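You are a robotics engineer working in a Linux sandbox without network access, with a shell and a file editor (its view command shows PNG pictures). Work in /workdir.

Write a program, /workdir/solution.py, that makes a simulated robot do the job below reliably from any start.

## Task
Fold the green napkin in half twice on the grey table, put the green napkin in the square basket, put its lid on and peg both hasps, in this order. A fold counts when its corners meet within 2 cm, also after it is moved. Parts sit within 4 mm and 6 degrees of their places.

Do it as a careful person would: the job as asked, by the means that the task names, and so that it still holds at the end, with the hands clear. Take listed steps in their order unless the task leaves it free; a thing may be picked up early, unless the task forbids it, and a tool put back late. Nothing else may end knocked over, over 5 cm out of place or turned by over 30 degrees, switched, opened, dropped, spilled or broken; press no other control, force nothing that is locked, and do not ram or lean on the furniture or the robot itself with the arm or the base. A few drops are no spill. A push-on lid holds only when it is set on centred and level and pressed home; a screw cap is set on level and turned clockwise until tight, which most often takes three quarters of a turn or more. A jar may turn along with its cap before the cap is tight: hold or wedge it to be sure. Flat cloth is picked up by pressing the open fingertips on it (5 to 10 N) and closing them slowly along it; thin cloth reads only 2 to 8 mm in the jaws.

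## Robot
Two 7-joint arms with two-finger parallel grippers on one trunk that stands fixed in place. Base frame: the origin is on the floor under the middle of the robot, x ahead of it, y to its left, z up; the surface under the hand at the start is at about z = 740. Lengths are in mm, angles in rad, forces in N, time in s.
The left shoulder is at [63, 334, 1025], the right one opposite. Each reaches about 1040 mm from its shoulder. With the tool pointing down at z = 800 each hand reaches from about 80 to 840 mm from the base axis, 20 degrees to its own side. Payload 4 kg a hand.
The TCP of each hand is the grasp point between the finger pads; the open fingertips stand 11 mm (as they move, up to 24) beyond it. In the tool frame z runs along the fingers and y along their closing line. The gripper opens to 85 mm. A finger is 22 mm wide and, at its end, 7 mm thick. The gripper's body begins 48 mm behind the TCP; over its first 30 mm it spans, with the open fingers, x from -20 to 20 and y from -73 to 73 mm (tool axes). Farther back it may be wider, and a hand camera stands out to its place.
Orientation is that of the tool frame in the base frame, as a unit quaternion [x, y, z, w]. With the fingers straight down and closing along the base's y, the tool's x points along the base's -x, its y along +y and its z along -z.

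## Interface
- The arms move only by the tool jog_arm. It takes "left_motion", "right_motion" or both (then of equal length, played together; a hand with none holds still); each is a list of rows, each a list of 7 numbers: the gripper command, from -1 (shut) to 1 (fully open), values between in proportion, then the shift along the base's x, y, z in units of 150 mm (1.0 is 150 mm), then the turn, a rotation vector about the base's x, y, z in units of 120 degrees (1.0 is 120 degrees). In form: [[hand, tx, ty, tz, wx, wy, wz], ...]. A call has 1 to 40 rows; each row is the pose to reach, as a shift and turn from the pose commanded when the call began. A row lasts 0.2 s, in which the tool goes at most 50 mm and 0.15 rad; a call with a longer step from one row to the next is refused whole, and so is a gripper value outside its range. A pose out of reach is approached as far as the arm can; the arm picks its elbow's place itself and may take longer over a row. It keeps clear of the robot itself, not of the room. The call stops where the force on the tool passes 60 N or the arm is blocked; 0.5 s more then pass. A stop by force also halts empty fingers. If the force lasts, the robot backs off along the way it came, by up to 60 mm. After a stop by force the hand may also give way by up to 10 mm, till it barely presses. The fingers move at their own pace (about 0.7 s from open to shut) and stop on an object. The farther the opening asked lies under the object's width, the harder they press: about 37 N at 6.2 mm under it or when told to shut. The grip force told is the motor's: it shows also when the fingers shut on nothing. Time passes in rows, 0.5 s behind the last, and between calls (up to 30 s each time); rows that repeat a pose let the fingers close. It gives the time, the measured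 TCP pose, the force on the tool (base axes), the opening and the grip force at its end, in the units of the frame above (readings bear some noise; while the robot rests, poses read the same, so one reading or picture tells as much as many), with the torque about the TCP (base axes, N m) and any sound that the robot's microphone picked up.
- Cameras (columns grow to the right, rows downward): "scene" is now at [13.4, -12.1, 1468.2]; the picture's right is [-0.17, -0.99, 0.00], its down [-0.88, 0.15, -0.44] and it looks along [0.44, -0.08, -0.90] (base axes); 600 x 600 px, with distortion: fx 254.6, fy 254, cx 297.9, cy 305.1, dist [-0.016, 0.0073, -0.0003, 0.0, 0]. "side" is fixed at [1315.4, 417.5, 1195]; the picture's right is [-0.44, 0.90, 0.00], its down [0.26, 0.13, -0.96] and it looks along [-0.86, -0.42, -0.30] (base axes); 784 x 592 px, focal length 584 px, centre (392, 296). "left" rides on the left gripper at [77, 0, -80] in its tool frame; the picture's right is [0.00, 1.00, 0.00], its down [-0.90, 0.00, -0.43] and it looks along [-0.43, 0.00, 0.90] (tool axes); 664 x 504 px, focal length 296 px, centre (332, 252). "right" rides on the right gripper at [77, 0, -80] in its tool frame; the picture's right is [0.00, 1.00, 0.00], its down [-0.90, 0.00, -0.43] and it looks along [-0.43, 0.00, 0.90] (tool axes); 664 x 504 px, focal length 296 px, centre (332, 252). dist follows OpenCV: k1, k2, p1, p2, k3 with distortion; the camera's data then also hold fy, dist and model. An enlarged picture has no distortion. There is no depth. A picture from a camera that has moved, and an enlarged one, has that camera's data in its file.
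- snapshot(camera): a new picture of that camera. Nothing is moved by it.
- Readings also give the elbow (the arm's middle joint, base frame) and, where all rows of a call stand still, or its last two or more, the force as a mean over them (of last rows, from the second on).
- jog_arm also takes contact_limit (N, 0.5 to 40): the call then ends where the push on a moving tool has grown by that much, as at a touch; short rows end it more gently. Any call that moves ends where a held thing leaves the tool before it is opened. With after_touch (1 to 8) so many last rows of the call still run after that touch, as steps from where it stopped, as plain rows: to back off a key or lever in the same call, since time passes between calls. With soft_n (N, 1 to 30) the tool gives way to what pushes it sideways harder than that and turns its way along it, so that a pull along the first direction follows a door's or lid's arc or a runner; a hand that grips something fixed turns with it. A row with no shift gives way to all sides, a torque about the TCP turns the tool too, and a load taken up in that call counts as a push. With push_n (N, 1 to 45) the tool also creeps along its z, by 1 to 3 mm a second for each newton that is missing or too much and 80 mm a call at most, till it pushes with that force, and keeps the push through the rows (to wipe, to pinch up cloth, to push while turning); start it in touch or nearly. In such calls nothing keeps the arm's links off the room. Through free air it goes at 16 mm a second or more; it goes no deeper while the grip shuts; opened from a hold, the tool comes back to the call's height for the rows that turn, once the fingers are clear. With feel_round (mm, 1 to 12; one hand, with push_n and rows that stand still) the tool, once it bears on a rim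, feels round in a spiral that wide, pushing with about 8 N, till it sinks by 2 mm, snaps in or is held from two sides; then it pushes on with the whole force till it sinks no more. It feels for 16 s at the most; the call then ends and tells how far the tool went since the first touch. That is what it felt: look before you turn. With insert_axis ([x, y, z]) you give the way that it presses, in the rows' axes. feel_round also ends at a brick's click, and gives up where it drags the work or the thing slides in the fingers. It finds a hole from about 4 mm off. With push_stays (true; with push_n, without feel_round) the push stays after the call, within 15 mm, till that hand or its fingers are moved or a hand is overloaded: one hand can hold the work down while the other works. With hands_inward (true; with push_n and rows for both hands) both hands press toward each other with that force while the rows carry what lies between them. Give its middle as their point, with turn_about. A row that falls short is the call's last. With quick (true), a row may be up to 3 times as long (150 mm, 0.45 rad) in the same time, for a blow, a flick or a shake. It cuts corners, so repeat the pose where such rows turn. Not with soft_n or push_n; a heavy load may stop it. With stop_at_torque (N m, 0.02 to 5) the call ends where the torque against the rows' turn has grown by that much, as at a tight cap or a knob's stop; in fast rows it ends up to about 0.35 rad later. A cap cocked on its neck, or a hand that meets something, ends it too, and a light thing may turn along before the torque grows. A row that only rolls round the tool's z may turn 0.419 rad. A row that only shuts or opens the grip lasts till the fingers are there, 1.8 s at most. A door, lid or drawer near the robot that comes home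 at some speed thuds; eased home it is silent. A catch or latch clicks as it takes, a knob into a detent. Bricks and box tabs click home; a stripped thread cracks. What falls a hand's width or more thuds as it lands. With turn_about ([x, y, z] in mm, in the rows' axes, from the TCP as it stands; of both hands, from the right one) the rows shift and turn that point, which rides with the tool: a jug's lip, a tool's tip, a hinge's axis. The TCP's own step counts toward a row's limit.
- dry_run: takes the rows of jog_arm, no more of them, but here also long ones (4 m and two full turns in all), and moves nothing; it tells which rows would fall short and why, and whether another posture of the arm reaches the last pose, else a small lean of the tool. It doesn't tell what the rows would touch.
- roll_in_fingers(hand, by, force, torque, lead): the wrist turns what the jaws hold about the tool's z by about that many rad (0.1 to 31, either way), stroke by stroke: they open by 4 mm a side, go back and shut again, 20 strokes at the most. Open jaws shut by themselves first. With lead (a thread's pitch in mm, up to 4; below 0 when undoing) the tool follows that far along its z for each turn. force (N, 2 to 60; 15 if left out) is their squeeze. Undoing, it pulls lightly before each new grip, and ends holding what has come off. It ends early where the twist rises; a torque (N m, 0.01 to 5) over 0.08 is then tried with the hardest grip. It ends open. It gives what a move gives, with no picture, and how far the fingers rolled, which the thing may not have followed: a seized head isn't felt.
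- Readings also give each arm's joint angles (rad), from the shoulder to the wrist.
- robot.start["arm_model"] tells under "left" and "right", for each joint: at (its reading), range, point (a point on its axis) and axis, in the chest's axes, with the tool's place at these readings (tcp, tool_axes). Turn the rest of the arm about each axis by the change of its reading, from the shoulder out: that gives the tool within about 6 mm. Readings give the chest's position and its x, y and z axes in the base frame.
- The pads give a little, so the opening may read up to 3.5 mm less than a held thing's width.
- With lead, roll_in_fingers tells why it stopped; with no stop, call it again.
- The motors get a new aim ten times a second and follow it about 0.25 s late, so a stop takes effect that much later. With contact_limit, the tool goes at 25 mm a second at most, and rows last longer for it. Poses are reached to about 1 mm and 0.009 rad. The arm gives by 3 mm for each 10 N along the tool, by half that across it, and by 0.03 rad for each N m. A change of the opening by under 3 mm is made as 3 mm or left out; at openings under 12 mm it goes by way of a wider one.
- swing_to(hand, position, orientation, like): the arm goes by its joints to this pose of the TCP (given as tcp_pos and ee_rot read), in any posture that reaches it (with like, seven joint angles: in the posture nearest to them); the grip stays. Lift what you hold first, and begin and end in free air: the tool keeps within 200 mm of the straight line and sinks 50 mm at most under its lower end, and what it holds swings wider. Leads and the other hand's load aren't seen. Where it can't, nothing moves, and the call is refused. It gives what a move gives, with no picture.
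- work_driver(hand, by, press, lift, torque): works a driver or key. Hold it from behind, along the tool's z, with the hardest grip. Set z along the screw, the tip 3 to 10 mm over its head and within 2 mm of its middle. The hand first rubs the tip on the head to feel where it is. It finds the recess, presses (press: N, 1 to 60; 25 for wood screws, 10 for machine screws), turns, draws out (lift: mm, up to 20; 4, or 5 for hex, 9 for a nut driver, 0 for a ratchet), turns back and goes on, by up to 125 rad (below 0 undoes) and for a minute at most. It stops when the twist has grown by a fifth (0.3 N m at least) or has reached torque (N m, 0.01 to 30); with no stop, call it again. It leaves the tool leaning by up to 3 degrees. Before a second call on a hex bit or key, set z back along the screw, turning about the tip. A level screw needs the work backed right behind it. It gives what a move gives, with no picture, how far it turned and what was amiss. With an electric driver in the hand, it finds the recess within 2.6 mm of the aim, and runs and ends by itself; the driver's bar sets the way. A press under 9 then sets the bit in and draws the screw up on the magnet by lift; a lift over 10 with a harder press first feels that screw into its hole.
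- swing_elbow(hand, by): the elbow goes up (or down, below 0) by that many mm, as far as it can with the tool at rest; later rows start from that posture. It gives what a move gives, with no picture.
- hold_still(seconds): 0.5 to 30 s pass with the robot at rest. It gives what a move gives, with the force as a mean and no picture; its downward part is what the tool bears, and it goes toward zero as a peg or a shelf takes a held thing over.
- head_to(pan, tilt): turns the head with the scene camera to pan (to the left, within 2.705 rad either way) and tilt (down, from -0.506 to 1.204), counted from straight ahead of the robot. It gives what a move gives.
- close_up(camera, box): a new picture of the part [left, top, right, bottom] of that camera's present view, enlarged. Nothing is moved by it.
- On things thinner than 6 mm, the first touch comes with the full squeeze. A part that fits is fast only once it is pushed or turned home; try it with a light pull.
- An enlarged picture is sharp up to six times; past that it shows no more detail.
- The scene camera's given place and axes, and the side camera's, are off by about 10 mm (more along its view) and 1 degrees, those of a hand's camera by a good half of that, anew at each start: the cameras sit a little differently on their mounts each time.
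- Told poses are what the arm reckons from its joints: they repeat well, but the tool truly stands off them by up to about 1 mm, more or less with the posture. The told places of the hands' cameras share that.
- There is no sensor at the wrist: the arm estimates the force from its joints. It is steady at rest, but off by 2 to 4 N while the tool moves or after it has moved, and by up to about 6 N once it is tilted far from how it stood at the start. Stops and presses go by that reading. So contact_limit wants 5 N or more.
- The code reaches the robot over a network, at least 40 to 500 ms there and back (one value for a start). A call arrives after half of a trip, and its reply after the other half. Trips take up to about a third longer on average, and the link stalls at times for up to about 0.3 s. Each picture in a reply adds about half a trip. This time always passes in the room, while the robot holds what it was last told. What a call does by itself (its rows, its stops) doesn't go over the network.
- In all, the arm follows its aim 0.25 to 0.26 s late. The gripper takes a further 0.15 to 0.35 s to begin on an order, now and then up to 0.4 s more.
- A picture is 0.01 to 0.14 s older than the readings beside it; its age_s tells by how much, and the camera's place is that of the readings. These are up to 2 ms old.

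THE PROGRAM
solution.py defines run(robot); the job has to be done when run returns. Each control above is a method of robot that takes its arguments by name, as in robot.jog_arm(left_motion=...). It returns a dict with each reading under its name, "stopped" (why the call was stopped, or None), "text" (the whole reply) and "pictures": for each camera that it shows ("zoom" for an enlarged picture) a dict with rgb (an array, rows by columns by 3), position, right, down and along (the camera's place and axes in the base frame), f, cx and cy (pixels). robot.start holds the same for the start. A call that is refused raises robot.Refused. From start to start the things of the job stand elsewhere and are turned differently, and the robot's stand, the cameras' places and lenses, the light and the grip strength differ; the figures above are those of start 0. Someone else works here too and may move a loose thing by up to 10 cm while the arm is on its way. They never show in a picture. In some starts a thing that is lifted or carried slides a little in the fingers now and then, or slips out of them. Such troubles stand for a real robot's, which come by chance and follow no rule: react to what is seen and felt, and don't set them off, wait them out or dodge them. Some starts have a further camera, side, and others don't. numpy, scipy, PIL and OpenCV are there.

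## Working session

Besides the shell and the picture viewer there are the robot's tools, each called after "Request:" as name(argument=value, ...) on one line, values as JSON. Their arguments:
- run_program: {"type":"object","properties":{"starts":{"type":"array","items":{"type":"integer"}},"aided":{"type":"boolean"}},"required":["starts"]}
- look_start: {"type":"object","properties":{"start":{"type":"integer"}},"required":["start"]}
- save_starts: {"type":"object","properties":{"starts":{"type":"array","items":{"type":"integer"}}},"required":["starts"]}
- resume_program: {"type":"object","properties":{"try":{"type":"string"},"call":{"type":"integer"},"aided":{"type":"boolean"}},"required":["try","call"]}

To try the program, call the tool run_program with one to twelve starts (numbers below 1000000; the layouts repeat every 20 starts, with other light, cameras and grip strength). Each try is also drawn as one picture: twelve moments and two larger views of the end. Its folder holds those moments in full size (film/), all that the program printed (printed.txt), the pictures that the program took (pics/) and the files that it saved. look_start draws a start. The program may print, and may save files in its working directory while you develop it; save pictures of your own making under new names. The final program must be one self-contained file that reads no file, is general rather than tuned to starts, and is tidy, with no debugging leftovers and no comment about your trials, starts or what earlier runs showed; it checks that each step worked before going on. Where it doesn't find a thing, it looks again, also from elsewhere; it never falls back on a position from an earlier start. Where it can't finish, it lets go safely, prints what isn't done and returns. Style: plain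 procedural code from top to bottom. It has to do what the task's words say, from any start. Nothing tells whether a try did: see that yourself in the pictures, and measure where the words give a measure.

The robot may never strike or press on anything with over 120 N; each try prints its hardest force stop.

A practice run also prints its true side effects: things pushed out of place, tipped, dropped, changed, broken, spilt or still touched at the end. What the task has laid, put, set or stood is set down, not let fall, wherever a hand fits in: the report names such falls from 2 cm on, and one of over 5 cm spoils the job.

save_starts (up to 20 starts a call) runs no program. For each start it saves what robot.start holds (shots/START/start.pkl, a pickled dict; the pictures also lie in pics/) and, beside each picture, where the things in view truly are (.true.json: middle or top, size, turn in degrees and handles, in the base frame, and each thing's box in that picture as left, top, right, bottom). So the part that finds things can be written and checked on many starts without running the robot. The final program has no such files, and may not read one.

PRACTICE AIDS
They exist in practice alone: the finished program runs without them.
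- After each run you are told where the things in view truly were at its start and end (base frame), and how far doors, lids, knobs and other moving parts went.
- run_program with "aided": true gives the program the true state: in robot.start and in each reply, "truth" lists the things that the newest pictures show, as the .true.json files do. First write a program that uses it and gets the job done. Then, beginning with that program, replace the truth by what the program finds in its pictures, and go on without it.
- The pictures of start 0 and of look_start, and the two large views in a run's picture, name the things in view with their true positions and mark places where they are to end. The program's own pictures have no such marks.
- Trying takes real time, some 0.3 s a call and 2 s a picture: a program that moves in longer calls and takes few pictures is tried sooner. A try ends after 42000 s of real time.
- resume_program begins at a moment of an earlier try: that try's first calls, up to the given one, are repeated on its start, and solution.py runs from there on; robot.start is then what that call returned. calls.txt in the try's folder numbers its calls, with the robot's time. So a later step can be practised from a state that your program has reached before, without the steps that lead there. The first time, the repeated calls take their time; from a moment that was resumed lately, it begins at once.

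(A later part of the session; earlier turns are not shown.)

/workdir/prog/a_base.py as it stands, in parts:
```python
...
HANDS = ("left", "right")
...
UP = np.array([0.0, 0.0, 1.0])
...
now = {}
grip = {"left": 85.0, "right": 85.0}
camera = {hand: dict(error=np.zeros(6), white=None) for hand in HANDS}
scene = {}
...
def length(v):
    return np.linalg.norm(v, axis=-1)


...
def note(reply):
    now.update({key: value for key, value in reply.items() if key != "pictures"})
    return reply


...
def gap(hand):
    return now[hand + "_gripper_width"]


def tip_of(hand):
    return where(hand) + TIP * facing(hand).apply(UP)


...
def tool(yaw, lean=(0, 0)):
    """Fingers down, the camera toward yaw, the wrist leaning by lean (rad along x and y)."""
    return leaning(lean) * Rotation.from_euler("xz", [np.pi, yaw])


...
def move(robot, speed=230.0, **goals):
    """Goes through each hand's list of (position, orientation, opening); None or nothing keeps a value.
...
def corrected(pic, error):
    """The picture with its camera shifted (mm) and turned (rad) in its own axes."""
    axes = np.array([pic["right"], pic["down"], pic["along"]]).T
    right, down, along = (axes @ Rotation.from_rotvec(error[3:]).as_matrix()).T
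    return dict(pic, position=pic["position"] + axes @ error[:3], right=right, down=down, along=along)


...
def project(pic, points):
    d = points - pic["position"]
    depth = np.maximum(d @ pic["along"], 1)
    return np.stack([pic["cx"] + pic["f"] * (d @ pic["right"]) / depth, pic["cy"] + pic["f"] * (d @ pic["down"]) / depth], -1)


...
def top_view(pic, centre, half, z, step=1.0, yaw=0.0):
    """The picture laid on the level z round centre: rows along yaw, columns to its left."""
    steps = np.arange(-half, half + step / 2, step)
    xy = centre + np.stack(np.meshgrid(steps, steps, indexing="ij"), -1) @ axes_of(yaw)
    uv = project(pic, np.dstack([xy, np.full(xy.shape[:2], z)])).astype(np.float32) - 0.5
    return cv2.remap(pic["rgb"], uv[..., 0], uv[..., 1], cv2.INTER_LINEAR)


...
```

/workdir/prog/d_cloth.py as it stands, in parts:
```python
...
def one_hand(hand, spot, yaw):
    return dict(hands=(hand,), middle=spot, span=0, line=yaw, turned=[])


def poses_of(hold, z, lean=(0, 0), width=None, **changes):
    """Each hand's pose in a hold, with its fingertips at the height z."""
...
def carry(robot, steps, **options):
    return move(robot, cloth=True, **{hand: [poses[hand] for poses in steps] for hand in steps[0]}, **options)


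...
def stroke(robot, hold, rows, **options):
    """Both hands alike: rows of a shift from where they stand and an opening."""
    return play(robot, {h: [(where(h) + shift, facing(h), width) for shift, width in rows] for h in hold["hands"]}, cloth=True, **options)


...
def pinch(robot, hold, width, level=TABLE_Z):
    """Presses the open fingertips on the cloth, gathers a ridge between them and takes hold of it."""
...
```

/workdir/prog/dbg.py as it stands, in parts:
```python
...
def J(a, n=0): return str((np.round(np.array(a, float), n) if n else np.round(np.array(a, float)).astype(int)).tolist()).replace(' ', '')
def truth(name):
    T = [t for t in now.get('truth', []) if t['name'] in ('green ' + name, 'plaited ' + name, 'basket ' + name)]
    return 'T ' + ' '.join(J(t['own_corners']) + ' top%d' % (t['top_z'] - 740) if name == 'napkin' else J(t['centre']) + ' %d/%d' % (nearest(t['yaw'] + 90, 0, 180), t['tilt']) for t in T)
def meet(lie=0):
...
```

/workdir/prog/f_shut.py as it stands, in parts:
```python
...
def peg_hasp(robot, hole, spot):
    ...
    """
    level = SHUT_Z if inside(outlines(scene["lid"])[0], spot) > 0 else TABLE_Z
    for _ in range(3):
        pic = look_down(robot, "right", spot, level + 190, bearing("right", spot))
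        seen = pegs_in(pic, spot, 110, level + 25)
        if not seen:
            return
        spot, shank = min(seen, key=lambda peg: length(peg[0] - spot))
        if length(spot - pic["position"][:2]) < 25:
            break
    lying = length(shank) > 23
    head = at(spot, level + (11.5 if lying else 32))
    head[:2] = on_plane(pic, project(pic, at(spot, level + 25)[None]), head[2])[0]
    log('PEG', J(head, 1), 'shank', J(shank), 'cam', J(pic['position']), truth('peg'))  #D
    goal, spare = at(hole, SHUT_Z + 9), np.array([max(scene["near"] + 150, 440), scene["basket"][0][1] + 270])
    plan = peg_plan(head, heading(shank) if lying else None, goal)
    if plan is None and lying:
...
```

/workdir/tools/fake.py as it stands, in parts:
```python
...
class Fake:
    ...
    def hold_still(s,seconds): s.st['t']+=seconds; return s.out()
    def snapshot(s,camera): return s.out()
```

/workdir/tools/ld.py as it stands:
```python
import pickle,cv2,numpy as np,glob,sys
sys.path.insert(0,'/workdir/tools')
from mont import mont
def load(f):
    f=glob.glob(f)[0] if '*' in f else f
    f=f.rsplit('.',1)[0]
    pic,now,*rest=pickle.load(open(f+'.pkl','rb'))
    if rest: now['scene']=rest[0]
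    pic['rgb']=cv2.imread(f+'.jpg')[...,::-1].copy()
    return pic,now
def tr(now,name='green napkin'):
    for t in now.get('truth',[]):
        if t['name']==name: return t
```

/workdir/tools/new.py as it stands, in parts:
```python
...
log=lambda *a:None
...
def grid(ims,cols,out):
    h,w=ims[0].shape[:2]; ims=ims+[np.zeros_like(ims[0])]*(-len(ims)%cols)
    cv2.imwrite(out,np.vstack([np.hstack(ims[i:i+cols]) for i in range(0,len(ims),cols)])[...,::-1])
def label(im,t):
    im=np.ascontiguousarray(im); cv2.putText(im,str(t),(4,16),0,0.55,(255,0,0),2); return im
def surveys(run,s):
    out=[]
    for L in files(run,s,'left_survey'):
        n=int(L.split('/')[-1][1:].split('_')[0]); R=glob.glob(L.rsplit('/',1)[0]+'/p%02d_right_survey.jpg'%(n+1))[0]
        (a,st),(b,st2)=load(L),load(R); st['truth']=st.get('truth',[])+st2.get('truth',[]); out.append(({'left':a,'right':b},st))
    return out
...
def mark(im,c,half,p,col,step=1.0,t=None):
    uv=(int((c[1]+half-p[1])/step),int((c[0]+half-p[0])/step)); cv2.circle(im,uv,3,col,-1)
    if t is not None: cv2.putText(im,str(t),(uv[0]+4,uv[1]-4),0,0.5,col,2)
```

View /workdir/v/a.jpg

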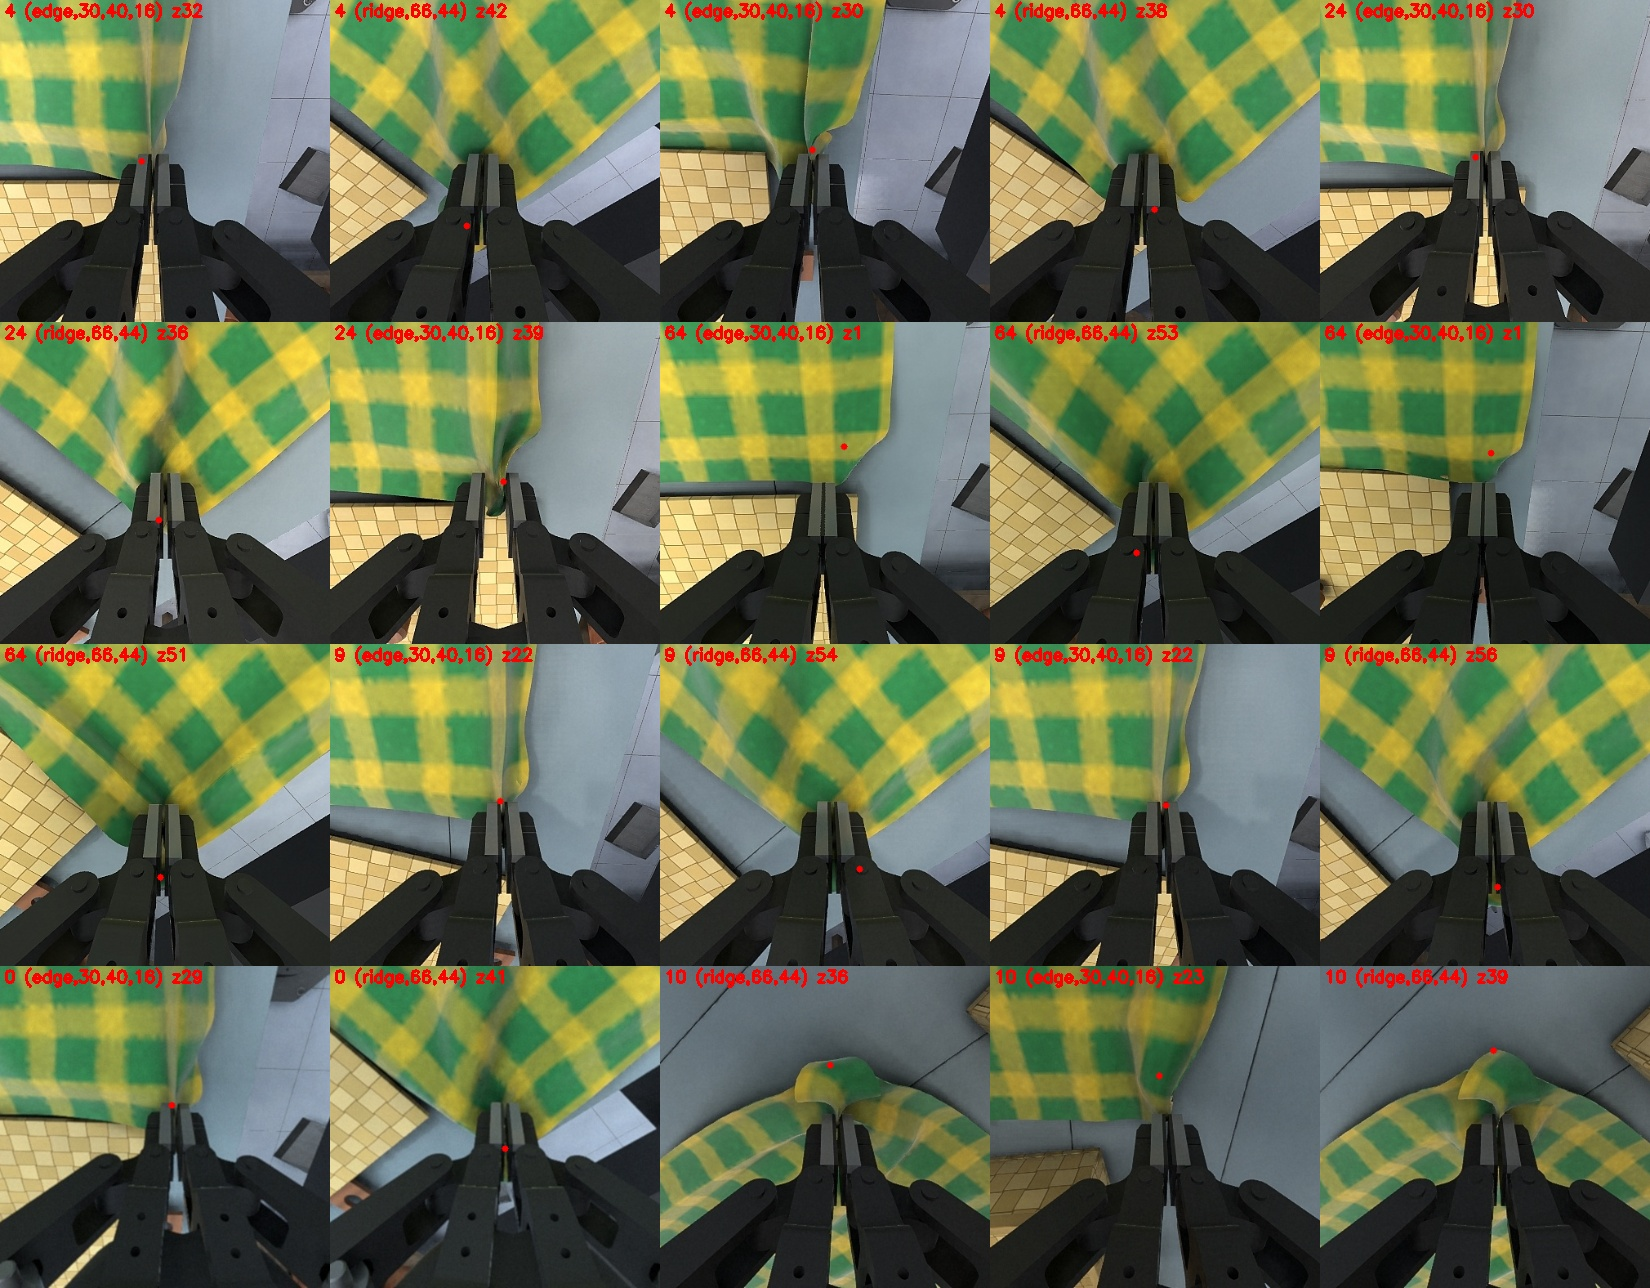

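```bash
cd /workdir; cat > /tmp/a.py <<'E'
exec(open('/workdir/tools/new.py').read())
ims=[]
for s in (4,24,64,9,0,10,69):
    L=open(f'/workdir/runs/046_start{s}/log.txt').read().split('\n')
    m=None;k=0
    for l in L:
        if ' FIX ' in l: m=l.split('FIX')[1].replace("'",'').replace(' ','')
        if '## fixoff' in l and ('rub' in m or 'stretch' in m or 'ridge' in m) and k<3:
            k+=1
            n=int(l.split('fixoff p')[1].split()[0]); f=glob.glob(f'/workdir/runs/046_start{s}/p{n:02d}_*fixoff.jpg')[0]
            pic,st=load(f); T=tr(st); c=np.array(T['own_corners'][3],float)
            d=c-pic['position']; u=pic['cx']+pic['f']*(d@pic['right'])/(d@pic['along']); v=pic['cy']+pic['f']*(d@pic['down'])/(d@pic['along'])
            im=cv2.getRectSubPix(pic['rgb'],(110,110),(float(u),float(v))); im=cv2.resize(im,(330,330),interpolation=cv2.INTER_CUBIC); cv2.circle(im,(165,165),3,(255,0,0),-1)
            ims.append(label(im,'%d %s z%d'%(s,m,c[2]-740)))
grid(ims[:20],5,'/workdir/v/a.jpg')
E
python /tmp/a.py
```

```text
(no output)
```

View /workdir/v/a.jpg

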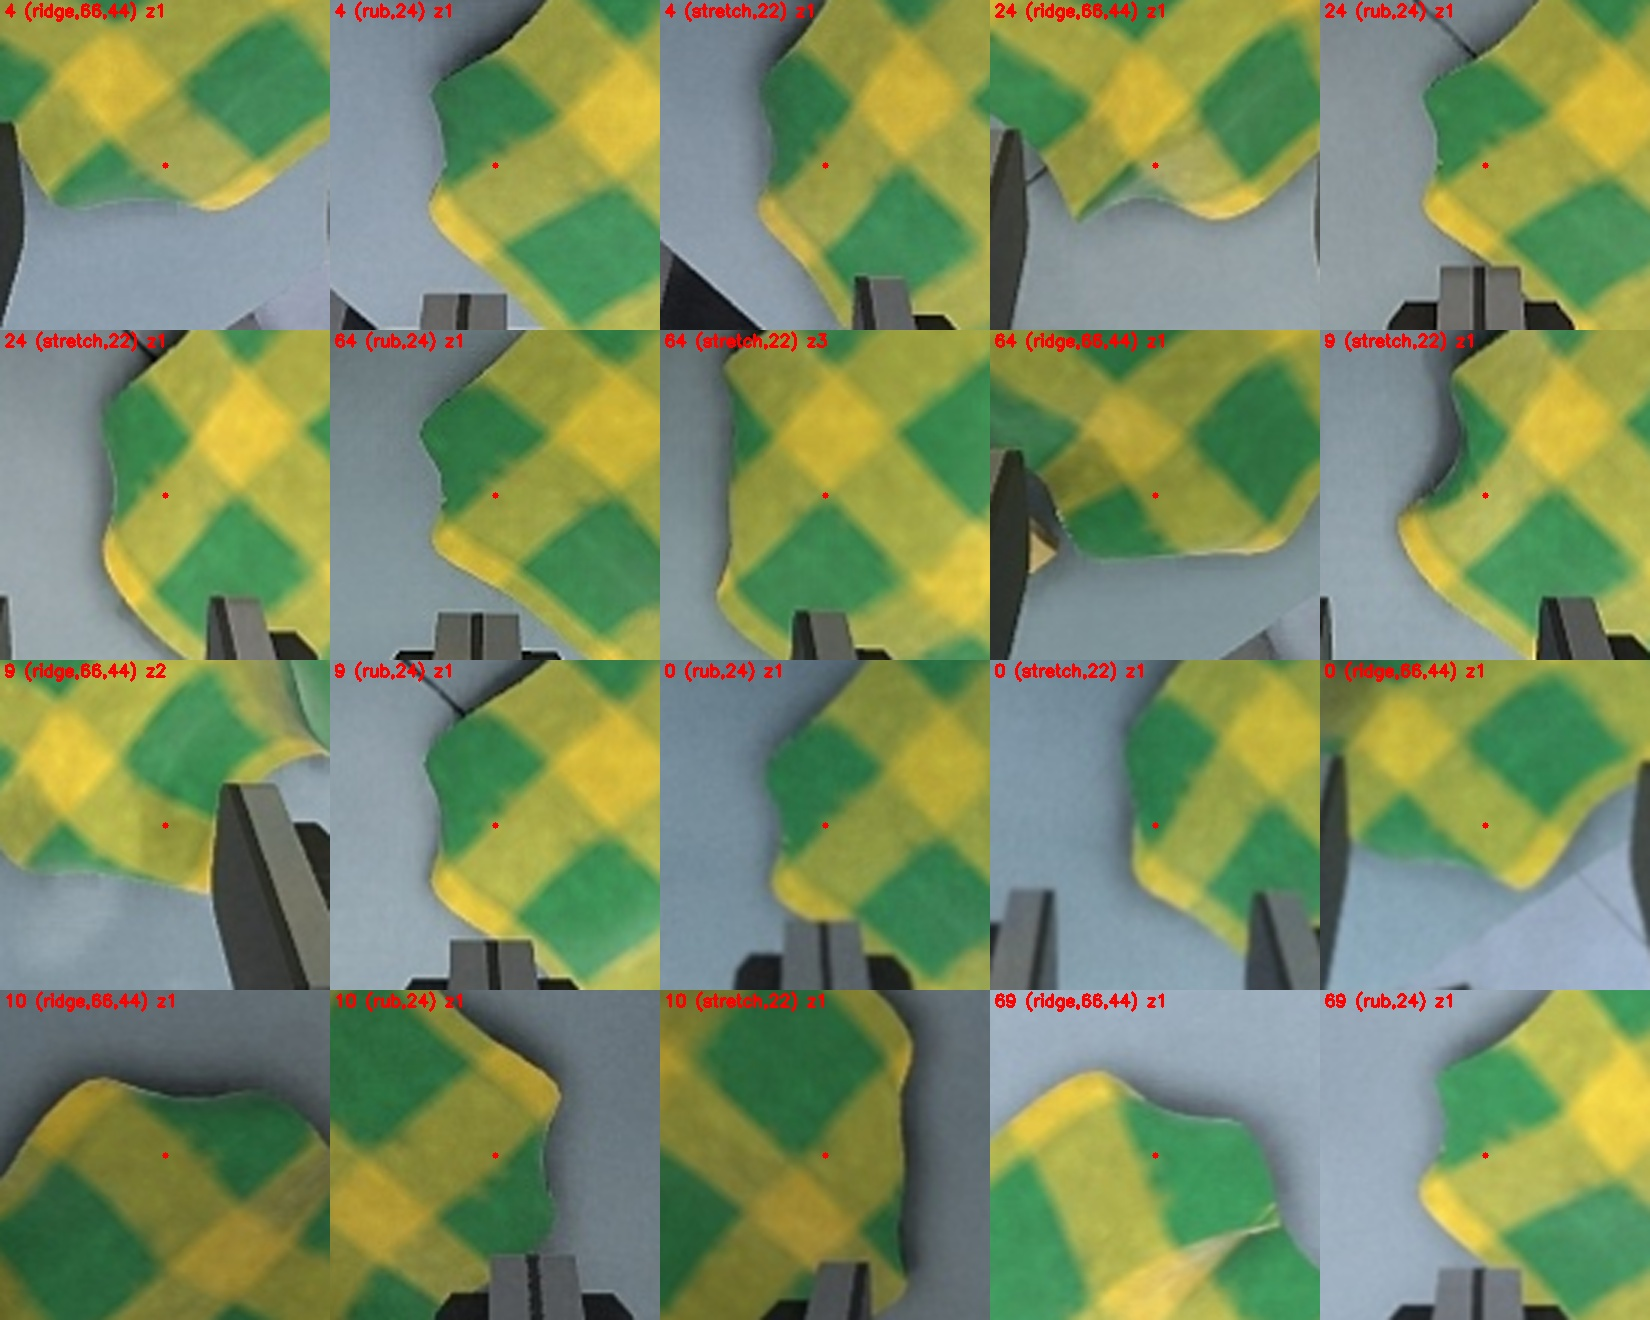

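```bash
cd /workdir; cat > /tmp/a.py <<'E'
exec(open('/workdir/tools/new.py').read())
import os
ims=[]
for run in ('044',):
  for d in sorted(glob.glob(f'/workdir/runs/{run}_start*')):
    s=int(d.split('start')[1]); S=surveys(run,s); row=[]; last=None
    for v,st in S:
        T=[t for t in st['truth'] if 'napkin' in t['name']]
        if not T: continue
        c=np.array(T[0]['own_corners'][3],float)
        if last is not None and length(c-last)<6: continue
        last=c
        h='left' if c[1]>st['scene']['lane'] else 'right'
        im=np.ascontiguousarray(top_view(v[h],c[:2],50,743,0.7)[::-1,::-1])[:140,:140].copy(); mark(im,c[:2],50,c,(255,0,0),0.7)
        row.append(label(im,'%d t%d z%d'%(s,st['t'],c[2]-740)))
    row=row[:6]; ims+=row+[np.zeros((140,140,3),np.uint8)]*(6-len(row))
grid(ims,12,'/workdir/v/a.jpg')
E
python /tmp/a.py
```

```text
(no output)
```

View /workdir/v/a.jpg

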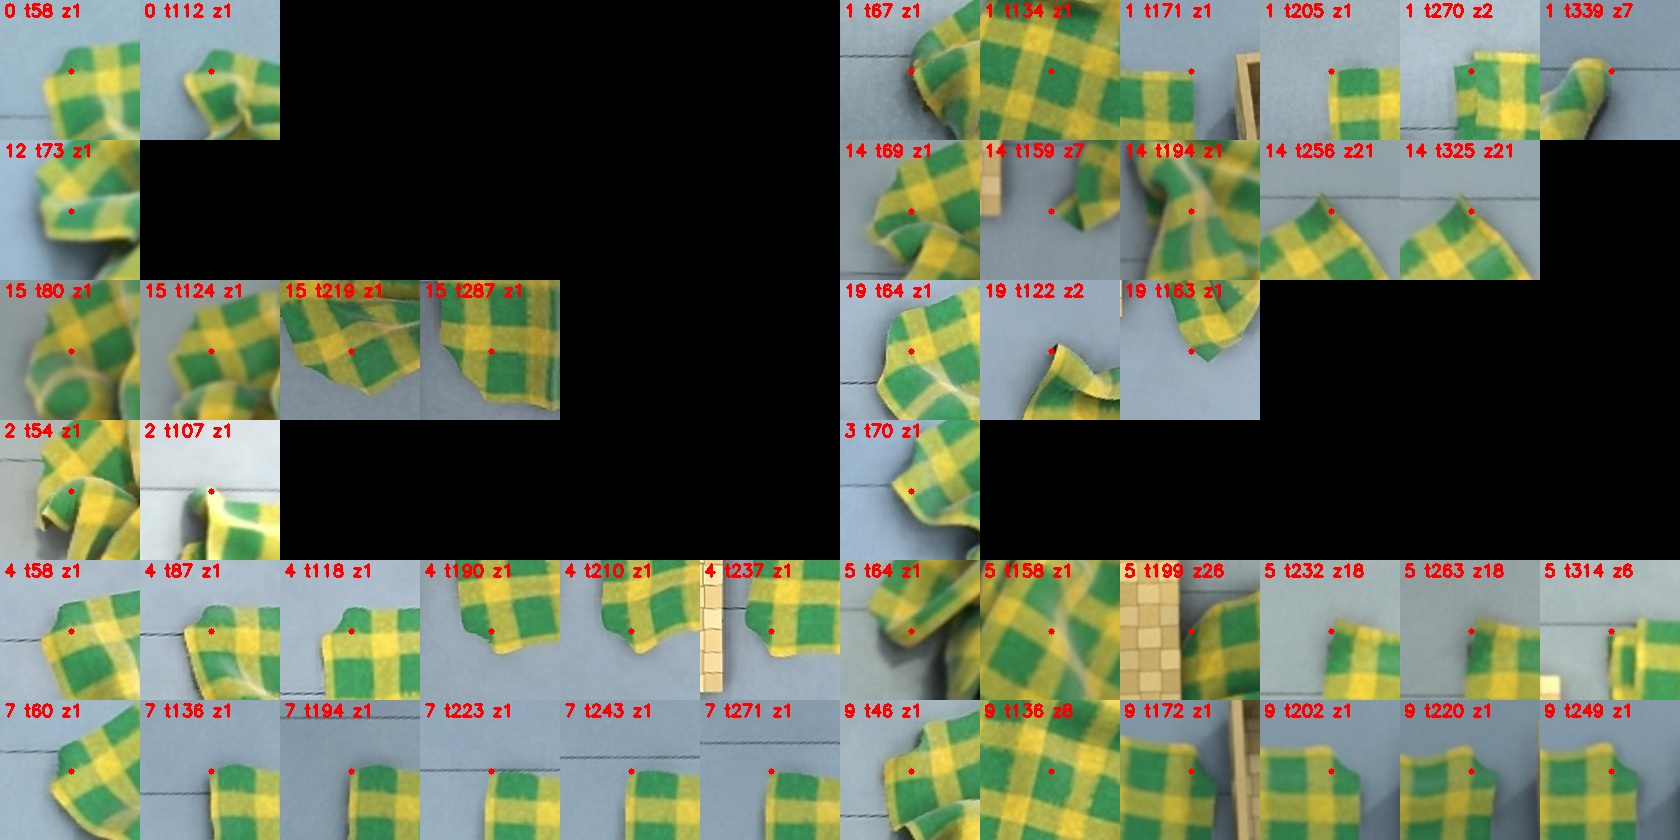

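```bash
cd /workdir; grep -n -B22 -A14 "'FIX'" src/cloth5.py | cut -c1-220; grep -n -A14 "^def smooth\|^def release\|^def lay" src/cloth*.py | cut -c1-220 | head -60
```

```text
227-    log('MISFIT', sizes.round(), 'stray %.1f' % stray, 'ears', np.round(ears), 'area %.3f' % (area(rim) / long / wide), c.round().tolist())
228-    return np.abs(sizes).max(), stray, max(ears)
229-
230-def ears_of(rim):
231-    """For each corner how much of it is turned under, its tip as it would lie and the way in from there."""
232-    c = corners_of(rim)
233-    ears = []
234-    for i in range(4):
235-        ways = [unit(heading(c[j] - c[i])) for j in (i - 1, (i + 1) % 4)]
236-        tip = crossing(*(edge_line(rim, c[i], c[i] + 115 * way) for way in ways))
237-        ears.append((-inside(rim, tip), tip, heading(ways[0] + ways[1])))
238-    log('EARS', [round(e[0]) for e in ears])
239-    return ears
240-
241-def turn_out(robot, size, tip, way, lane):
242-    """Raises a ridge along the diagonal behind a tucked corner, which lets it spring open, and smooths it again."""
243-    hand = "left" if tip[1] > lane else "right"
244-    back, width = V['fix'][V['fixes'] % len(V['fix'])]; V['fixes'] += 1
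245-    hold = dict(middle=tip + (2 * max(size, 12) + back) * unit(way), span=0, line=nearest(way, bearing(hand, tip), np.pi), inward=("right",), hands=(hand,), splay=0)
246-    pinch(robot, hold, width, direct=True)
247-    carry(robot, [pair(hold, 785)])
248-    for n in range(3):
249:        snap(robot, hand, tag='fix'); log('FIX', back, width, (C()[3] - tip_of(hand)).round(), np.linalg.norm(C()[3] - tip_of(hand)).round())
250-        if n < 2: note(robot.hold_still(seconds=2))
251-    carry(robot, [pair(hold, 745)])
252-    stroke(robot, hold, [(0 * UP, w) for w in (0, 0, 0, 14, 23, 32, 41, width, width)], push_n=6)
253-    move(robot, **{hand: [(where(hand) + 60 * UP,), (at((480, lane + SIDE[hand] * 130), 950),)]})
254-
255-def middle_hold(corners, insets, inward=()):
256-    left, right = (corners[0] + corners[3]) / 2, (corners[1] + corners[2]) / 2
257-    along = unit(heading(left - right))
258-    return hold_between(left - insets[0] * along, right + insets[1] * along, inward)
259-
260-def set_free(robot, hands):
261-    back = {h: where(h) - 45 * facing(h).apply(UP) for h in hands}
262-    move(robot, speed=120, **{h: [(None, None, 22), (None,), (back[h],), pose(h, tip_of(h) - 45 * facing(h).apply(UP) + 50 * UP, heading(facing(h).apply([1, 0, 0])))] for h in hands})
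263-
src/cloth3.py:252:def lay(robot, hold, end, line, run, tag):
src/cloth3.py-253-    """Lifts till the halves hang together and draws them out on the table."""
src/cloth3.py-254-    see(robot, tag + 'shut')
src/cloth3.py-255-    way = unit(line + np.pi / 2)
src/cloth3.py-256-    carry(robot, [pair(hold, 770), pair(hold, 840)]); see(robot, tag + 'half')
src/cloth3.py-257-    bring(robot, hold, 840, end - run * way, line, 930)
src/cloth3.py-258-    hold['span'] += 2
src/cloth3.py-259-    see(robot, tag + 'hang')
src/cloth3.py-260-    path = ((run - 25, 878, 0), (run - 100, 868, 0.1), (100, 825, 0.27), (0, 758 if hold.get('across') else 753, 0.45))
src/cloth3.py-261-    carry(robot, [pair(hold, z, lean * way, middle=end - back * way) for back, z, lean in path], speed=200); see(robot, tag + 'laid')
src/cloth3.py-262-    set_free(robot, hold)
src/cloth3.py-263-    return True
src/cloth3.py-264-
src/cloth3.py-265-def fold(robot, hold, end, line, run, tag, W, direct):
src/cloth3.py-266-    if not pinch(robot, hold, W, direct):
--
src/cloth4.py:245:def lay(robot, hold, end, line, way, run, top, tag):
src/cloth4.py-246-    """Lifts till the layers hang together and draws them out on the table."""
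src/cloth4.py-247-    see(robot, tag + 'shut')
src/cloth4.py-248-    carry(robot, [pair(hold, 770), pair(hold, 840)])
src/cloth4.py-249-    bring(robot, hold, 840, end - run * way, line, top)
src/cloth4.py-250-    hold['span'] += 2
src/cloth4.py-251-    see(robot, tag + 'hang')
src/cloth4.py-252-    path = ((run - 25, top - 52, 0), (run - 90, top - 62, 0.1), (100, 825, 0.27), (0, 753, 0.45))
src/cloth4.py-253-    carry(robot, [pair(hold, z, lean * way, middle=end - back * way) for back, z, lean in path], speed=200); see(robot, tag + 'laid')
src/cloth4.py-254-
src/cloth4.py-255-def roll(robot, hand, centre, out, into, radius, tilt, angles, sign=1):
src/cloth4.py-256-    """Carries the held end of the crease round its middle, over the cloth."""
src/cloth4.py-257-    out, into = at(out, 0), at(into, 0)
src/cloth4.py-258-    rows = []
src/cloth4.py-259-    for a in angles:
--
src/cloth5.py:264:def lay(robot, hold, end, line, way, run, top, tag):
src/cloth5.py-265-    """Lifts till the layers hang together and draws them out on the table."""
src/cloth5.py-266-    see(robot, tag + 'shut')
src/cloth5.py-267-    carry(robot, [pair(hold, 770), pair(hold, 840)])
src/cloth5.py-268-    bring(robot, hold, 840, end - run * way, line, top)
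src/cloth5.py-269-    hold['span'] += 2
src/cloth5.py-270-    see(robot, tag + 'hang')
src/cloth5.py-271-    path = ((run - 25, top - 52, 0), (run - 90, top - 62, 0.1), (100, 825, 0.27), (0, 753, 0.45))
src/cloth5.py-272-    carry(robot, [pair(hold, z, lean * way, middle=end - back * way) for back, z, lean in path], speed=200); see(robot, tag + 'laid')
src/cloth5.py-273-
src/cloth5.py-274-def roll(robot, hand, centre, out, into, radius, tilt, angles, sign=1):
src/cloth5.py-275-    """Carries the held end of the crease round its middle, over the cloth."""
src/cloth5.py-276-    out, into = at(out, 0), at(into, 0)
src/cloth5.py-277-    rows = []
src/cloth5.py-278-    for a in angles:
```

```bash
cd /workdir; cat prog/a_base.py; cat tools/build.sh; sed -n '/^def run/,$p' prog/f_shut.py
```

```text
"""Folds the green napkin twice, puts it in the square basket, puts the lid on and pegs both hasps.

Lengths are in mm in the base frame. The hand cameras do all the finding.
"""
import re

import cv2
import numpy as np
from scipy.ndimage import map_coordinates
from scipy.optimize import least_squares
from scipy.spatial.transform import Rotation

HANDS = ("left", "right")
SIDE = {"left": 1, "right": -1}
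SHOULDER = {"left": np.array([60.0, 335.0, 1025.0]), "right": np.array([60.0, -335.0, 1025.0])}
UP = np.array([0.0, 0.0, 1.0])
TIP = 24.3            # from the TCP to the shut fingertips
WRIST = 309.5         # from the TCP back to the wrist's middle
TABLE_Z = 740.0
LID_Z = 752.0         # top of the lid on the table
RIM_Z = 800.0         # top of the basket
SHUT_Z = 804.0        # top of the lid on the basket
BASKET = 236.0        # side of the basket and of its lid
HASP = 135.0          # from their middle to a hasp's hole
NAPKIN = 352.0
CHECK = 47.5          # period of the napkin's pattern
CHECK_SHIFT = 14.75   # from the middle of a green check to the napkin's middle, either way
OUTER_LAYER = np.array([11.0, -12.0])  # how far the second fold leaves the outer layer's corner from the inner ones
CORNERS = np.array([[1, 1], [1, -1], [-1, -1], [-1, 1]])  # far left, far right, near right, near left

now = {}
grip = {"left": 85.0, "right": 85.0}
camera = {hand: dict(error=np.zeros(6), white=None) for hand in HANDS}
scene = {}
dice = np.random.default_rng(1)


class Failed(Exception):
    """A step that can't be finished."""


# ---------------------------------------------------------------- geometry

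def at(xy, z):
    return np.array([xy[0], xy[1], z], float)


def unit(angle):
    return np.array([np.cos(angle), np.sin(angle)])


def axes_of(yaw):
    """Rows: the way along yaw and the way to its left."""
    return np.array([unit(yaw), unit(yaw + np.pi / 2)])


def heading(v):
    return np.arctan2(v[1], v[0])


def length(v):
    return np.linalg.norm(v, axis=-1)


def nearest(value, to, period):
    return to + (value - to + period / 2) % period - period / 2


def rectangle(centre, yaw, long, wide):
    return centre + CORNERS * (long / 2, wide / 2) @ axes_of(yaw)


def outlines(thing):
    """The square of the basket or the lid, and the strip that takes in its hasps."""
    return [rectangle(*thing, BASKET, BASKET), rectangle(*thing, 2 * HASP + 34, 44)]


def inside(polygon, point):
    """How far the point lies inside the polygon; below 0 outside."""
    return cv2.pointPolygonTest(polygon.astype(np.float32), tuple(map(float, point)), True)


def area(polygon):
    return cv2.contourArea(polygon.astype(np.float32))


# ---------------------------------------------------------------- moving

def note(reply):
    now.update({key: value for key, value in reply.items() if key != "pictures"})
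    return reply


def where(hand):
    return np.array(now[hand + "_tcp_pos"], float)


def facing(hand):
    return Rotation.from_quat(now[hand + "_ee_rot"])


def gap(hand):
    return now[hand + "_gripper_width"]


def tip_of(hand):
    return where(hand) + TIP * facing(hand).apply(UP)


def yaw_of(hand):
    return heading(facing(hand).apply([1, 0, 0]))


def leaning(lean):
    return Rotation.from_rotvec([-lean[1], lean[0], 0])


def tool(yaw, lean=(0, 0)):
    """Fingers down, the camera toward yaw, the wrist leaning by lean (rad along x and y)."""
    return leaning(lean) * Rotation.from_euler("xz", [np.pi, yaw])


def bearing(hand, xy):
    return heading(xy[:2] - SHOULDER[hand][:2])


def reaches(hand, pos, rot):
    return 272 < length(pos - WRIST * rot.apply(UP) - SHOULDER[hand]) < 718


def pose(hand, tip, rot):
    """The pose with the shut fingertips at tip, leaning from rot only as far as the arm's reach needs."""
    wrist = tip - (TIP + WRIST) * rot.apply(UP) - SHOULDER[hand]
    away = unit(heading(wrist)) * (1 if length(wrist) < 500 else -1)
    for extra in np.arange(0, 1.2, 0.03):
        leant = leaning(extra * away) * rot
        if reaches(hand, tip - TIP * leant.apply(UP), leant):
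            break
    return tip - TIP * leant.apply(UP), leant


def play(robot, tracks, cloth=False, **options):
    """Sends rows of (position, orientation, opening) for one hand or both, in as many calls as they need.

    Cloth that sags in the jaws reads like a thing that has left them, so with cloth that stop is passed over.
    """
    while True:
        for_first = [max(length(t[0][0] - where(h)) / 49, (t[0][1] * facing(h).inv()).magnitude() / 0.145) for h, t in tracks.items()]
        shares = np.linspace(0, 1, int(max(for_first)) + 2)[1:-1]
        for hand, track in tracks.items():
            pos, rot, width = track[0]
            turn = (rot * facing(hand).inv()).as_rotvec()
            track[:0] = [(where(hand) + s * (pos - where(hand)), Rotation.from_rotvec(s * turn) * facing(hand), width) for s in shares]
        turned = np.max([[(rot * facing(h).inv()).magnitude() for _, rot, _ in t[:40]] for h, t in tracks.items()], axis=0)
        count = np.argmax(np.r_[turned > 2.8, True])
        motions = {hand + "_motion": [[float(np.clip(width / 42.5 - 1, -1, 1)), *((pos - where(hand)) / 150).tolist(),
                                       *((rot * facing(hand).inv()).as_rotvec() / np.radians(120)).tolist()]
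                                      for pos, rot, width in track[:count]] for hand, track in tracks.items()}
        stopped = note(robot.jog_arm(**motions, **options))["stopped"]
        grip.update({hand: track[count - 1][2] for hand, track in tracks.items()})
        if stopped: log('stopped', stopped[:120])  #D
        if stopped and not (cloth and "left the tool" in stopped):
            return stopped
        if stopped:
            count = int(re.search(r"row (\d+)", stopped)[1])
        tracks = {hand: track[count:] for hand, track in tracks.items()}
        if not any(tracks.values()):
            return None


def move(robot, speed=230.0, **goals):
    """Goes through each hand's list of (position, orientation, opening); None or nothing keeps a value.

    The hands turn the way round that their wrists allow. Gives the reason of a stop, else None.
    """
    options = {key: goals.pop(key) for key in list(goals) if key not in HANDS}
    state = {hand: (where(hand), facing(hand), grip[hand]) for hand in goals}
    tracks = {hand: [] for hand in goals}
    for leg in zip(*goals.values()):
        ends, turns, rows = {}, {}, 1
        for hand, goal in zip(goals, leg):
            ends[hand] = tuple(old if new is None else new for old, new in zip(state[hand], (*goal, None, None)))
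            easy = tool(bearing(hand, (state[hand][0] + ends[hand][0]) / 2))
            turns[hand] = easy, (state[hand][1] * easy.inv()).as_rotvec(), (ends[hand][1] * easy.inv()).as_rotvec()
            rows = max(rows, length(ends[hand][0] - state[hand][0]) / (0.2 * speed), length(turns[hand][2] - turns[hand][1]) / 0.135)
        for hand, (easy, a, b) in turns.items():
            for s in np.linspace(0, 1, int(np.ceil(rows)) + 1)[1:]:
                tracks[hand].append((state[hand][0] + s * (ends[hand][0] - state[hand][0]), Rotation.from_rotvec(a + s * (b - a)) * easy, ends[hand][2]))
        state = ends
    stopped = play(robot, tracks, **options)
    short(state, stopped, options)  #D
    return stopped


def stand_ready(robot, hand):
    """Swings the arm up over the table with its elbow high, unless it stands so. In that posture the arms have most room."""
    joints = now[hand + "_joint angles"]
    if joints[1] > 0.05 and abs(joints[2]) < 0.7 and abs(joints[4]) < 0.7:
        return
    log('SWING', hand, J(joints, 1))  #D
    pos, rot = np.array([530.0, SIDE[hand] * 310, 1060]), tool(0)
    if where(hand)[2] < 920:
        move(robot, **{hand: [pose(hand, at(tip_of(hand), 920), facing(hand))]})
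    try:
        note(robot.swing_to(hand=hand, position=pos.tolist(), orientation=rot.as_quat().tolist(), like=[0, 0.4, 0, 1.4, 0, 1.3, 0]))
    except robot.Refused:
        log('REFUSED')  #D
        move(robot, **{hand: [(pos, rot)]})


def step_aside(robot, hand):
    move(robot, **{hand: [(at(where(hand), max(where(hand)[2], 930)),), (at((480, scene["lane"] + SIDE[hand] * 380), 1030), tool(0))]})


# ---------------------------------------------------------------- seeing

def corrected(pic, error):
    """The picture with its camera shifted (mm) and turned (rad) in its own axes."""
    axes = np.array([pic["right"], pic["down"], pic["along"]]).T
    right, down, along = (axes @ Rotation.from_rotvec(error[3:]).as_matrix()).T
    return dict(pic, position=pic["position"] + axes @ error[:3], right=right, down=down, along=along)


def white_in(pic):
    """The colour that the grey table has in this picture."""
    rgb = pic["rgb"][:290].reshape(-1, 3) + 3.0
    ratios = rgb / rgb[:, 1:2]
    return np.median(ratios[(rgb[:, 1] > 70) & (np.abs(ratios - (0.93, 1, 1.05)) < 0.2).all(1)], axis=0)


def photo(robot, hand):
    pic = note(robot.snapshot(camera=hand))["pictures"][hand]
    keep(pic, hand)  #D
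    if camera[hand]["white"] is None:
        camera[hand]["white"] = white_in(pic)
    return dict(corrected(pic, camera[hand]["error"]), white=camera[hand]["white"])


def look_down(robot, hand, xy, z, yaw=0.0):
    """A picture from straight above xy, which the open fingers leave free."""
    move(robot, **{hand: [pose(hand, at(xy - 55 * unit(yaw), z - TIP), tool(yaw, -0.2 * unit(yaw))) + (85,)]})
    return photo(robot, hand)


def project(pic, points):
    d = points - pic["position"]
    depth = np.maximum(d @ pic["along"], 1)
    return np.stack([pic["cx"] + pic["f"] * (d @ pic["right"]) / depth, pic["cy"] + pic["f"] * (d @ pic["down"]) / depth], -1)


def on_plane(pic, uv, z):
    rays = np.outer(uv[:, 0] - pic["cx"], pic["right"]) + np.outer(uv[:, 1] - pic["cy"], pic["down"]) + pic["f"] * np.asarray(pic["along"])
    return (pic["position"] + rays * ((z - pic["position"][2]) / rays[:, 2])[:, None])[:, :2]


def top_view(pic, centre, half, z, step=1.0, yaw=0.0):
    """The picture laid on the level z round centre: rows along yaw, columns to its left."""
    steps = np.arange(-half, half + step / 2, step)
    xy = centre + np.stack(np.meshgrid(steps, steps, indexing="ij"), -1) @ axes_of(yaw)
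    uv = project(pic, np.dstack([xy, np.full(xy.shape[:2], z)])).astype(np.float32) - 0.5
    return cv2.remap(pic["rgb"], uv[..., 0], uv[..., 1], cv2.INTER_LINEAR)


def tints(pic, *view):
    """Red and blue against green in a top view; both are 1 for the table and for whatever is too dark to tell."""
    rgb = (cv2.GaussianBlur(top_view(pic, *view).astype(np.float32), (0, 0), 1) + 3) / pic["white"]
    lit = rgb.max(2) > 28
    return np.where(lit, rgb[..., 0] / rgb[..., 1], 1), np.where(lit, rgb[..., 2] / rgb[..., 1], 1)


def disc(radius):
    return cv2.getStructuringElement(cv2.MORPH_ELLIPSE, (2 * radius + 1, 2 * radius + 1))


def opened(mask, radius):
    return cv2.morphologyEx(mask.astype(np.uint8), cv2.MORPH_OPEN, disc(radius))


def paint(shape, polygons):
    mask = np.zeros(shape, np.uint8)
    for polygon in polygons:
        cv2.fillConvexPoly(mask, cv2.convexHull(np.round(polygon[:, ::-1]).astype(np.int32)), 1)
    return mask


def patches(mask, centre, step=1.0):
    """The outlines in the mask of a top view, the largest first."""
    contours = cv2.findContours(mask.astype(np.uint8), cv2.RETR_EXTERNAL, cv2.CHAIN_APPROX_NONE)[0]
    return sorted((centre + (c[:, 0, ::-1] - (len(mask) - 1) / 2) * step for c in contours), key=area, reverse=True)


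def mount_error(pics, centre, z):
    """The shift and turn of a hand camera with which its pictures of a flat patterned thing agree best."""
    sift = cv2.SIFT_create(1500, contrastThreshold=0.01)
    found = []
    for pic in pics:
        keys, looks = sift.detectAndCompute(cv2.cvtColor(top_view(pic, centre, 200, z, 0.8), cv2.COLOR_RGB2GRAY), None)
        xy = (np.array([key.pt[::-1] for key in keys]) - 0.25) * 0.8 - 200 + centre
        uv = project(pic, np.c_[xy, np.full(len(xy), z)])
        seen = (uv > 8).all(1) & (uv < (656, 295)).all(1)
        found.append((uv[seen], xy[seen], looks[seen]))
    pairs = []
    for i, j in zip(*np.tril_indices(len(pics), -1)):
        best = cv2.BFMatcher().knnMatch(found[i][2], found[j][2], k=2)
        a, b = np.array([(p.queryIdx, p.trainIdx) for p, q in best if p.distance < 0.75 * q.distance], int).reshape(-1, 2).T
        near = length(found[i][1][a] - found[j][1][b]) < 45
        pairs.append((i, j, found[i][0][a[near]], found[j][0][b[near]]))

    def misses(error):
        cams = [corrected(pic, error) for pic in pics]
        return np.concatenate([(on_plane(cams[i], a, z) - on_plane(cams[j], b, z)).ravel() for i, j, a, b in pairs])

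    error = np.zeros(6)
    for scale in (6, 2, 0.5):
        error = least_squares(misses, error, loss="cauchy", f_scale=scale, x_scale=[1, 1, 1, 0.003, 0.003, 0.003]).x
    agree = length(misses(error).reshape(-1, 2)) < 1.5
    log('CAL', error.round(3).tolist(), agree.sum(), len(agree))  #D
    return error if agree.sum() > 60 and agree.mean() > 0.5 else None
#!/bin/bash
# build.sh variant-file : development build
cd /workdir/prog; cat a_base.py b_see.py c_things.py d_cloth.py e_fold.py f_shut.py dbg.py $1 > ../solution.py; python -m py_compile ../solution.py
def run(robot):
    note(robot.start)
    begin(robot)  #D
    steps = [("folding the napkin and putting it in the basket", stow_napkin), ("putting the lid on", put_lid_on), ("pegging the hasps", peg_hasps)]
    try:
        for hand in HANDS:
            stand_ready(robot, hand)
        calibrate(robot)
        clear_lane(robot)
        if V.get('nocloth'): steps.pop(0)  #D
        if V.get("nolid"): del steps[1:]  #D
        while steps:
            steps[0][1](robot)
            log('DONE', steps[0][0], 't=%.0f' % now['t'])  #D
            steps.pop(0)
    except (Failed, robot.Refused) as reason:
        print(f"Stopped: {reason}. Not done: {', '.join(name for name, _ in steps)}.")
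        log('FAILED', reason)  #D
    withdraw(robot)
```

```bash
cd /workdir; grep -n "" runs/046_start4/calls.txt | sed -n 58,76p | cut -c1-150; python - <<'E'
import pickle,glob
f=sorted(glob.glob('/workdir/runs/046_start4/p21*.pkl'))[0]; print(f)
p,n,s=pickle.load(open(f,'rb')); print(s, n['t']); print({k:v for k,v in p.items()})
E
```

```text
58:58 102.7 s jog_arm
59:59 104.2 s jog_arm
60:60 108.3 s jog_arm
61:61 111.0 s jog_arm
62:62 112.2 s jog_arm
63:63 117.0 s jog_arm
64:64 118.1 s jog_arm
65:65 118.2 s snapshot
66:66 118.3 s snapshot
67:67 120.8 s jog_arm
68:68 124.9 s jog_arm
69:69 125.0 s snapshot
70:70 126.0 s jog_arm
71:71 126.1 s snapshot
72:72 127.7 s jog_arm
73:73 128.7 s jog_arm
74:74 128.8 s snapshot
75:75 130.4 s jog_arm
76:76 132.2 s jog_arm
/workdir/runs/046_start4/p21_right_survey.pkl
{'lid': (array([463.17950381, 429.48773879]), np.float64(0.008066933260042264)), 'basket': (array([ 571.71239061, -274.55372655]), np.float64(1.456581089602441)), 'near': np.float64(300.02742957315786), 'lane': np.float64(93.96319723302116)} 118.1
{'position': array([ 481.83132335, -119.49366834, 1138.32908922]), 'right': array([-0.99998496, -0.00207532, -0.00581937]), 'down': array([-0.00444637,  0.9000832 ,  0.43551169]), 'along': array([ 0.00442734,  0.43552481, -0.90007637]), 'f': 295.7, 'cx': 332.0, 'cy': 252.0, 'age_s': 0.032, 'white': array([0.8817734 , 1.        , 1.05612245])}
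```

```bash
cd /workdir; grep CAL runs/046_start4/log.txt; cat > prog/x_lib.py <<'E'

def setup(robot):
    note(robot.start)
    V.update(limit=1e9)
    scene.update(lid=(np.array([463.2, 429.5]), 0.008), basket=(np.array([571.7, -274.6]), 1.4566), near=300.0, lane=94.0)
    for h in HANDS: grip[h] = round(gap(h))
    camera['right'].update(error=np.array([5.143, -4.287, -1.762, -0.002, 0.005, -0.002]), white=np.array([0.882, 1, 1.056]))
    camera['left'].update(error=np.array([-0.946, -2.439, -10.099, 0.0, -0.002, -0.002]))
def C3():
    T = [t for t in now.get('truth', []) if t['name'] == 'green napkin']
    if T: V['c'] = np.array(T[0]['own_corners'][3], float)
    return V['c']
ZOOMS = []
def zoom(robot, cam, tag, mm=55):
    try: pic = note(robot.snapshot(camera=cam))['pictures'][cam]
    except Exception as e: log('nocam', cam); return
    if cam in HANDS: pic = corrected(pic, camera[cam]['error'])
    c = C3(); u, v = project(pic, c); r = mm * pic['f'] / ((c - pic['position']) @ pic['along'])
    try: z = note(robot.close_up(camera=cam, box=[float(u - r), float(v - r), float(u + r), float(v + r)]))['pictures']['zoom']
    except Exception as e: log('nozoom', cam, e); return
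    im = np.ascontiguousarray(cv2.resize(z['rgb'], (400, 400), interpolation=cv2.INTER_AREA)); cv2.circle(im, (200, 200), 3, (255, 0, 0), -1)
    cv2.putText(im, '%s %s t%.0f' % (tag, cam, now['t']), (4, 16), 0, 0.55, (255, 0, 0), 2); ZOOMS.append(im)
    ims = ZOOMS + [0 * im] * (-len(ZOOMS) % 4)
    cv2.imwrite('zooms.jpg', np.vstack([np.hstack(ims[i:i + 4]) for i in range(0, len(ims), 4)])[..., ::-1])
    log('Z', tag, cam, J(c), 'tip', J(tip_of('left')), 'w%.1f' % gap('left'))
E
cat > prog/x_1.py <<'E'
def run(robot):
    setup(robot)
    tip = np.array([338., 278.])
    zoom(robot, 'left', 'flat')
    hold = one_hand('left', tip + (75, -28), 0.0)
    pinch(robot, hold, 50)
    carry(robot, [poses_of(hold, 890)])
    move(robot, right=[(np.array([370., 100, 930]), tool(-np.pi / 2, (0, -0.9)), 85)])
    for cam in ('right', 'scene', 'side', 'left'): zoom(robot, cam, 'hang')
    note(robot.hold_still(seconds=8))
    for cam in ('right', 'scene'): zoom(robot, cam, 'dwell')
    stroke(robot, hold, [(z * UP, 0) for z in (70, 0, 70, 0, 70, 0, 70, 0, 70, 0, 0)], quick=True)
    for cam in ('right', 'scene'): zoom(robot, cam, 'shaken')
    move(robot, right=[(np.array([250., 140, 930]), tool(-np.pi * 0.75, (-0.6, -0.6)), 85)])
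    zoom(robot, 'right', 'other')
E
cat > tools/xbuild.sh <<'E'
#!/bin/bash
cd /workdir/prog; cat a_base.py b_see.py c_things.py d_cloth.py e_fold.py f_shut.py dbg.py x_lib.py $1 > ../solution.py; python -m py_compile ../solution.py
E
chmod +x tools/xbuild.sh; tools/xbuild.sh x_1.py
```

```text
  25 CAL [5.143, -4.287, -1.762, -0.002, 0.005, -0.002] 304 365
  25 CAL [-0.946, -2.439, -10.099, 0.0, -0.002, -0.002] 275 366
```

Request:
resume_program(try="046_start4", call=66, aided=true)

```text
start 4: the program ran to its end; ended at 157 s after 30 calls; force stops 0; side effects: picnic napkin is still touched; picture: runs/047_start4/film.png
truly, at the start (base frame, mm): green napkin middle [530.0, -9.0, 758.0], its own corners [[501.0, 0.0, 741.0], [434.0, -81.0, 741.0], [612.0, -126.0, 741.0], [640.0, 124.0, 741.0]], 37% lying open; grey table top [635.0, -90.0, 740.0], turned -90.0 degrees; square basket top [572.0, -274.0, 745.0], turned -7.0 degrees; plaited basket middle [572.0, -274.0, 770.0], turned -7.0 degrees; plaited lid middle [464.0, 422.0, 759.0], turned -149.0 degrees; basket peg middle [333.0, -222.0, 760.0], turned -105.0 degrees; basket peg middle [326.0, -348.0, 760.0], turned -72.0 degrees; folded blue t-shirt middle [481.0, -555.0, 771.0], turned -89.0 degrees; folded blue t-shirt middle [480.0, -563.0, 750.0], turned -91.0 degrees
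truly, at the end (base frame, mm): green napkin middle [456.0, 192.0, 774.0], its own corners [[276.0, 126.0, 742.0], [603.0, 40.0, 741.0], [471.0, 311.0, 741.0], [354.0, 259.0, 869.0]], 54% lying open; grey table top [635.0, -90.0, 740.0], turned -90.0 degrees; square basket top [572.0, -274.0, 745.0], turned -7.0 degrees; plaited basket middle [572.0, -274.0, 770.0], turned -7.0 degrees; plaited lid middle [464.0, 428.0, 759.0], turned -90.0 degrees; basket peg middle [333.0, -222.0, 760.0], turned -105.0 degrees; basket peg middle [326.0, -348.0, 760.0], turned -72.0 degrees
```

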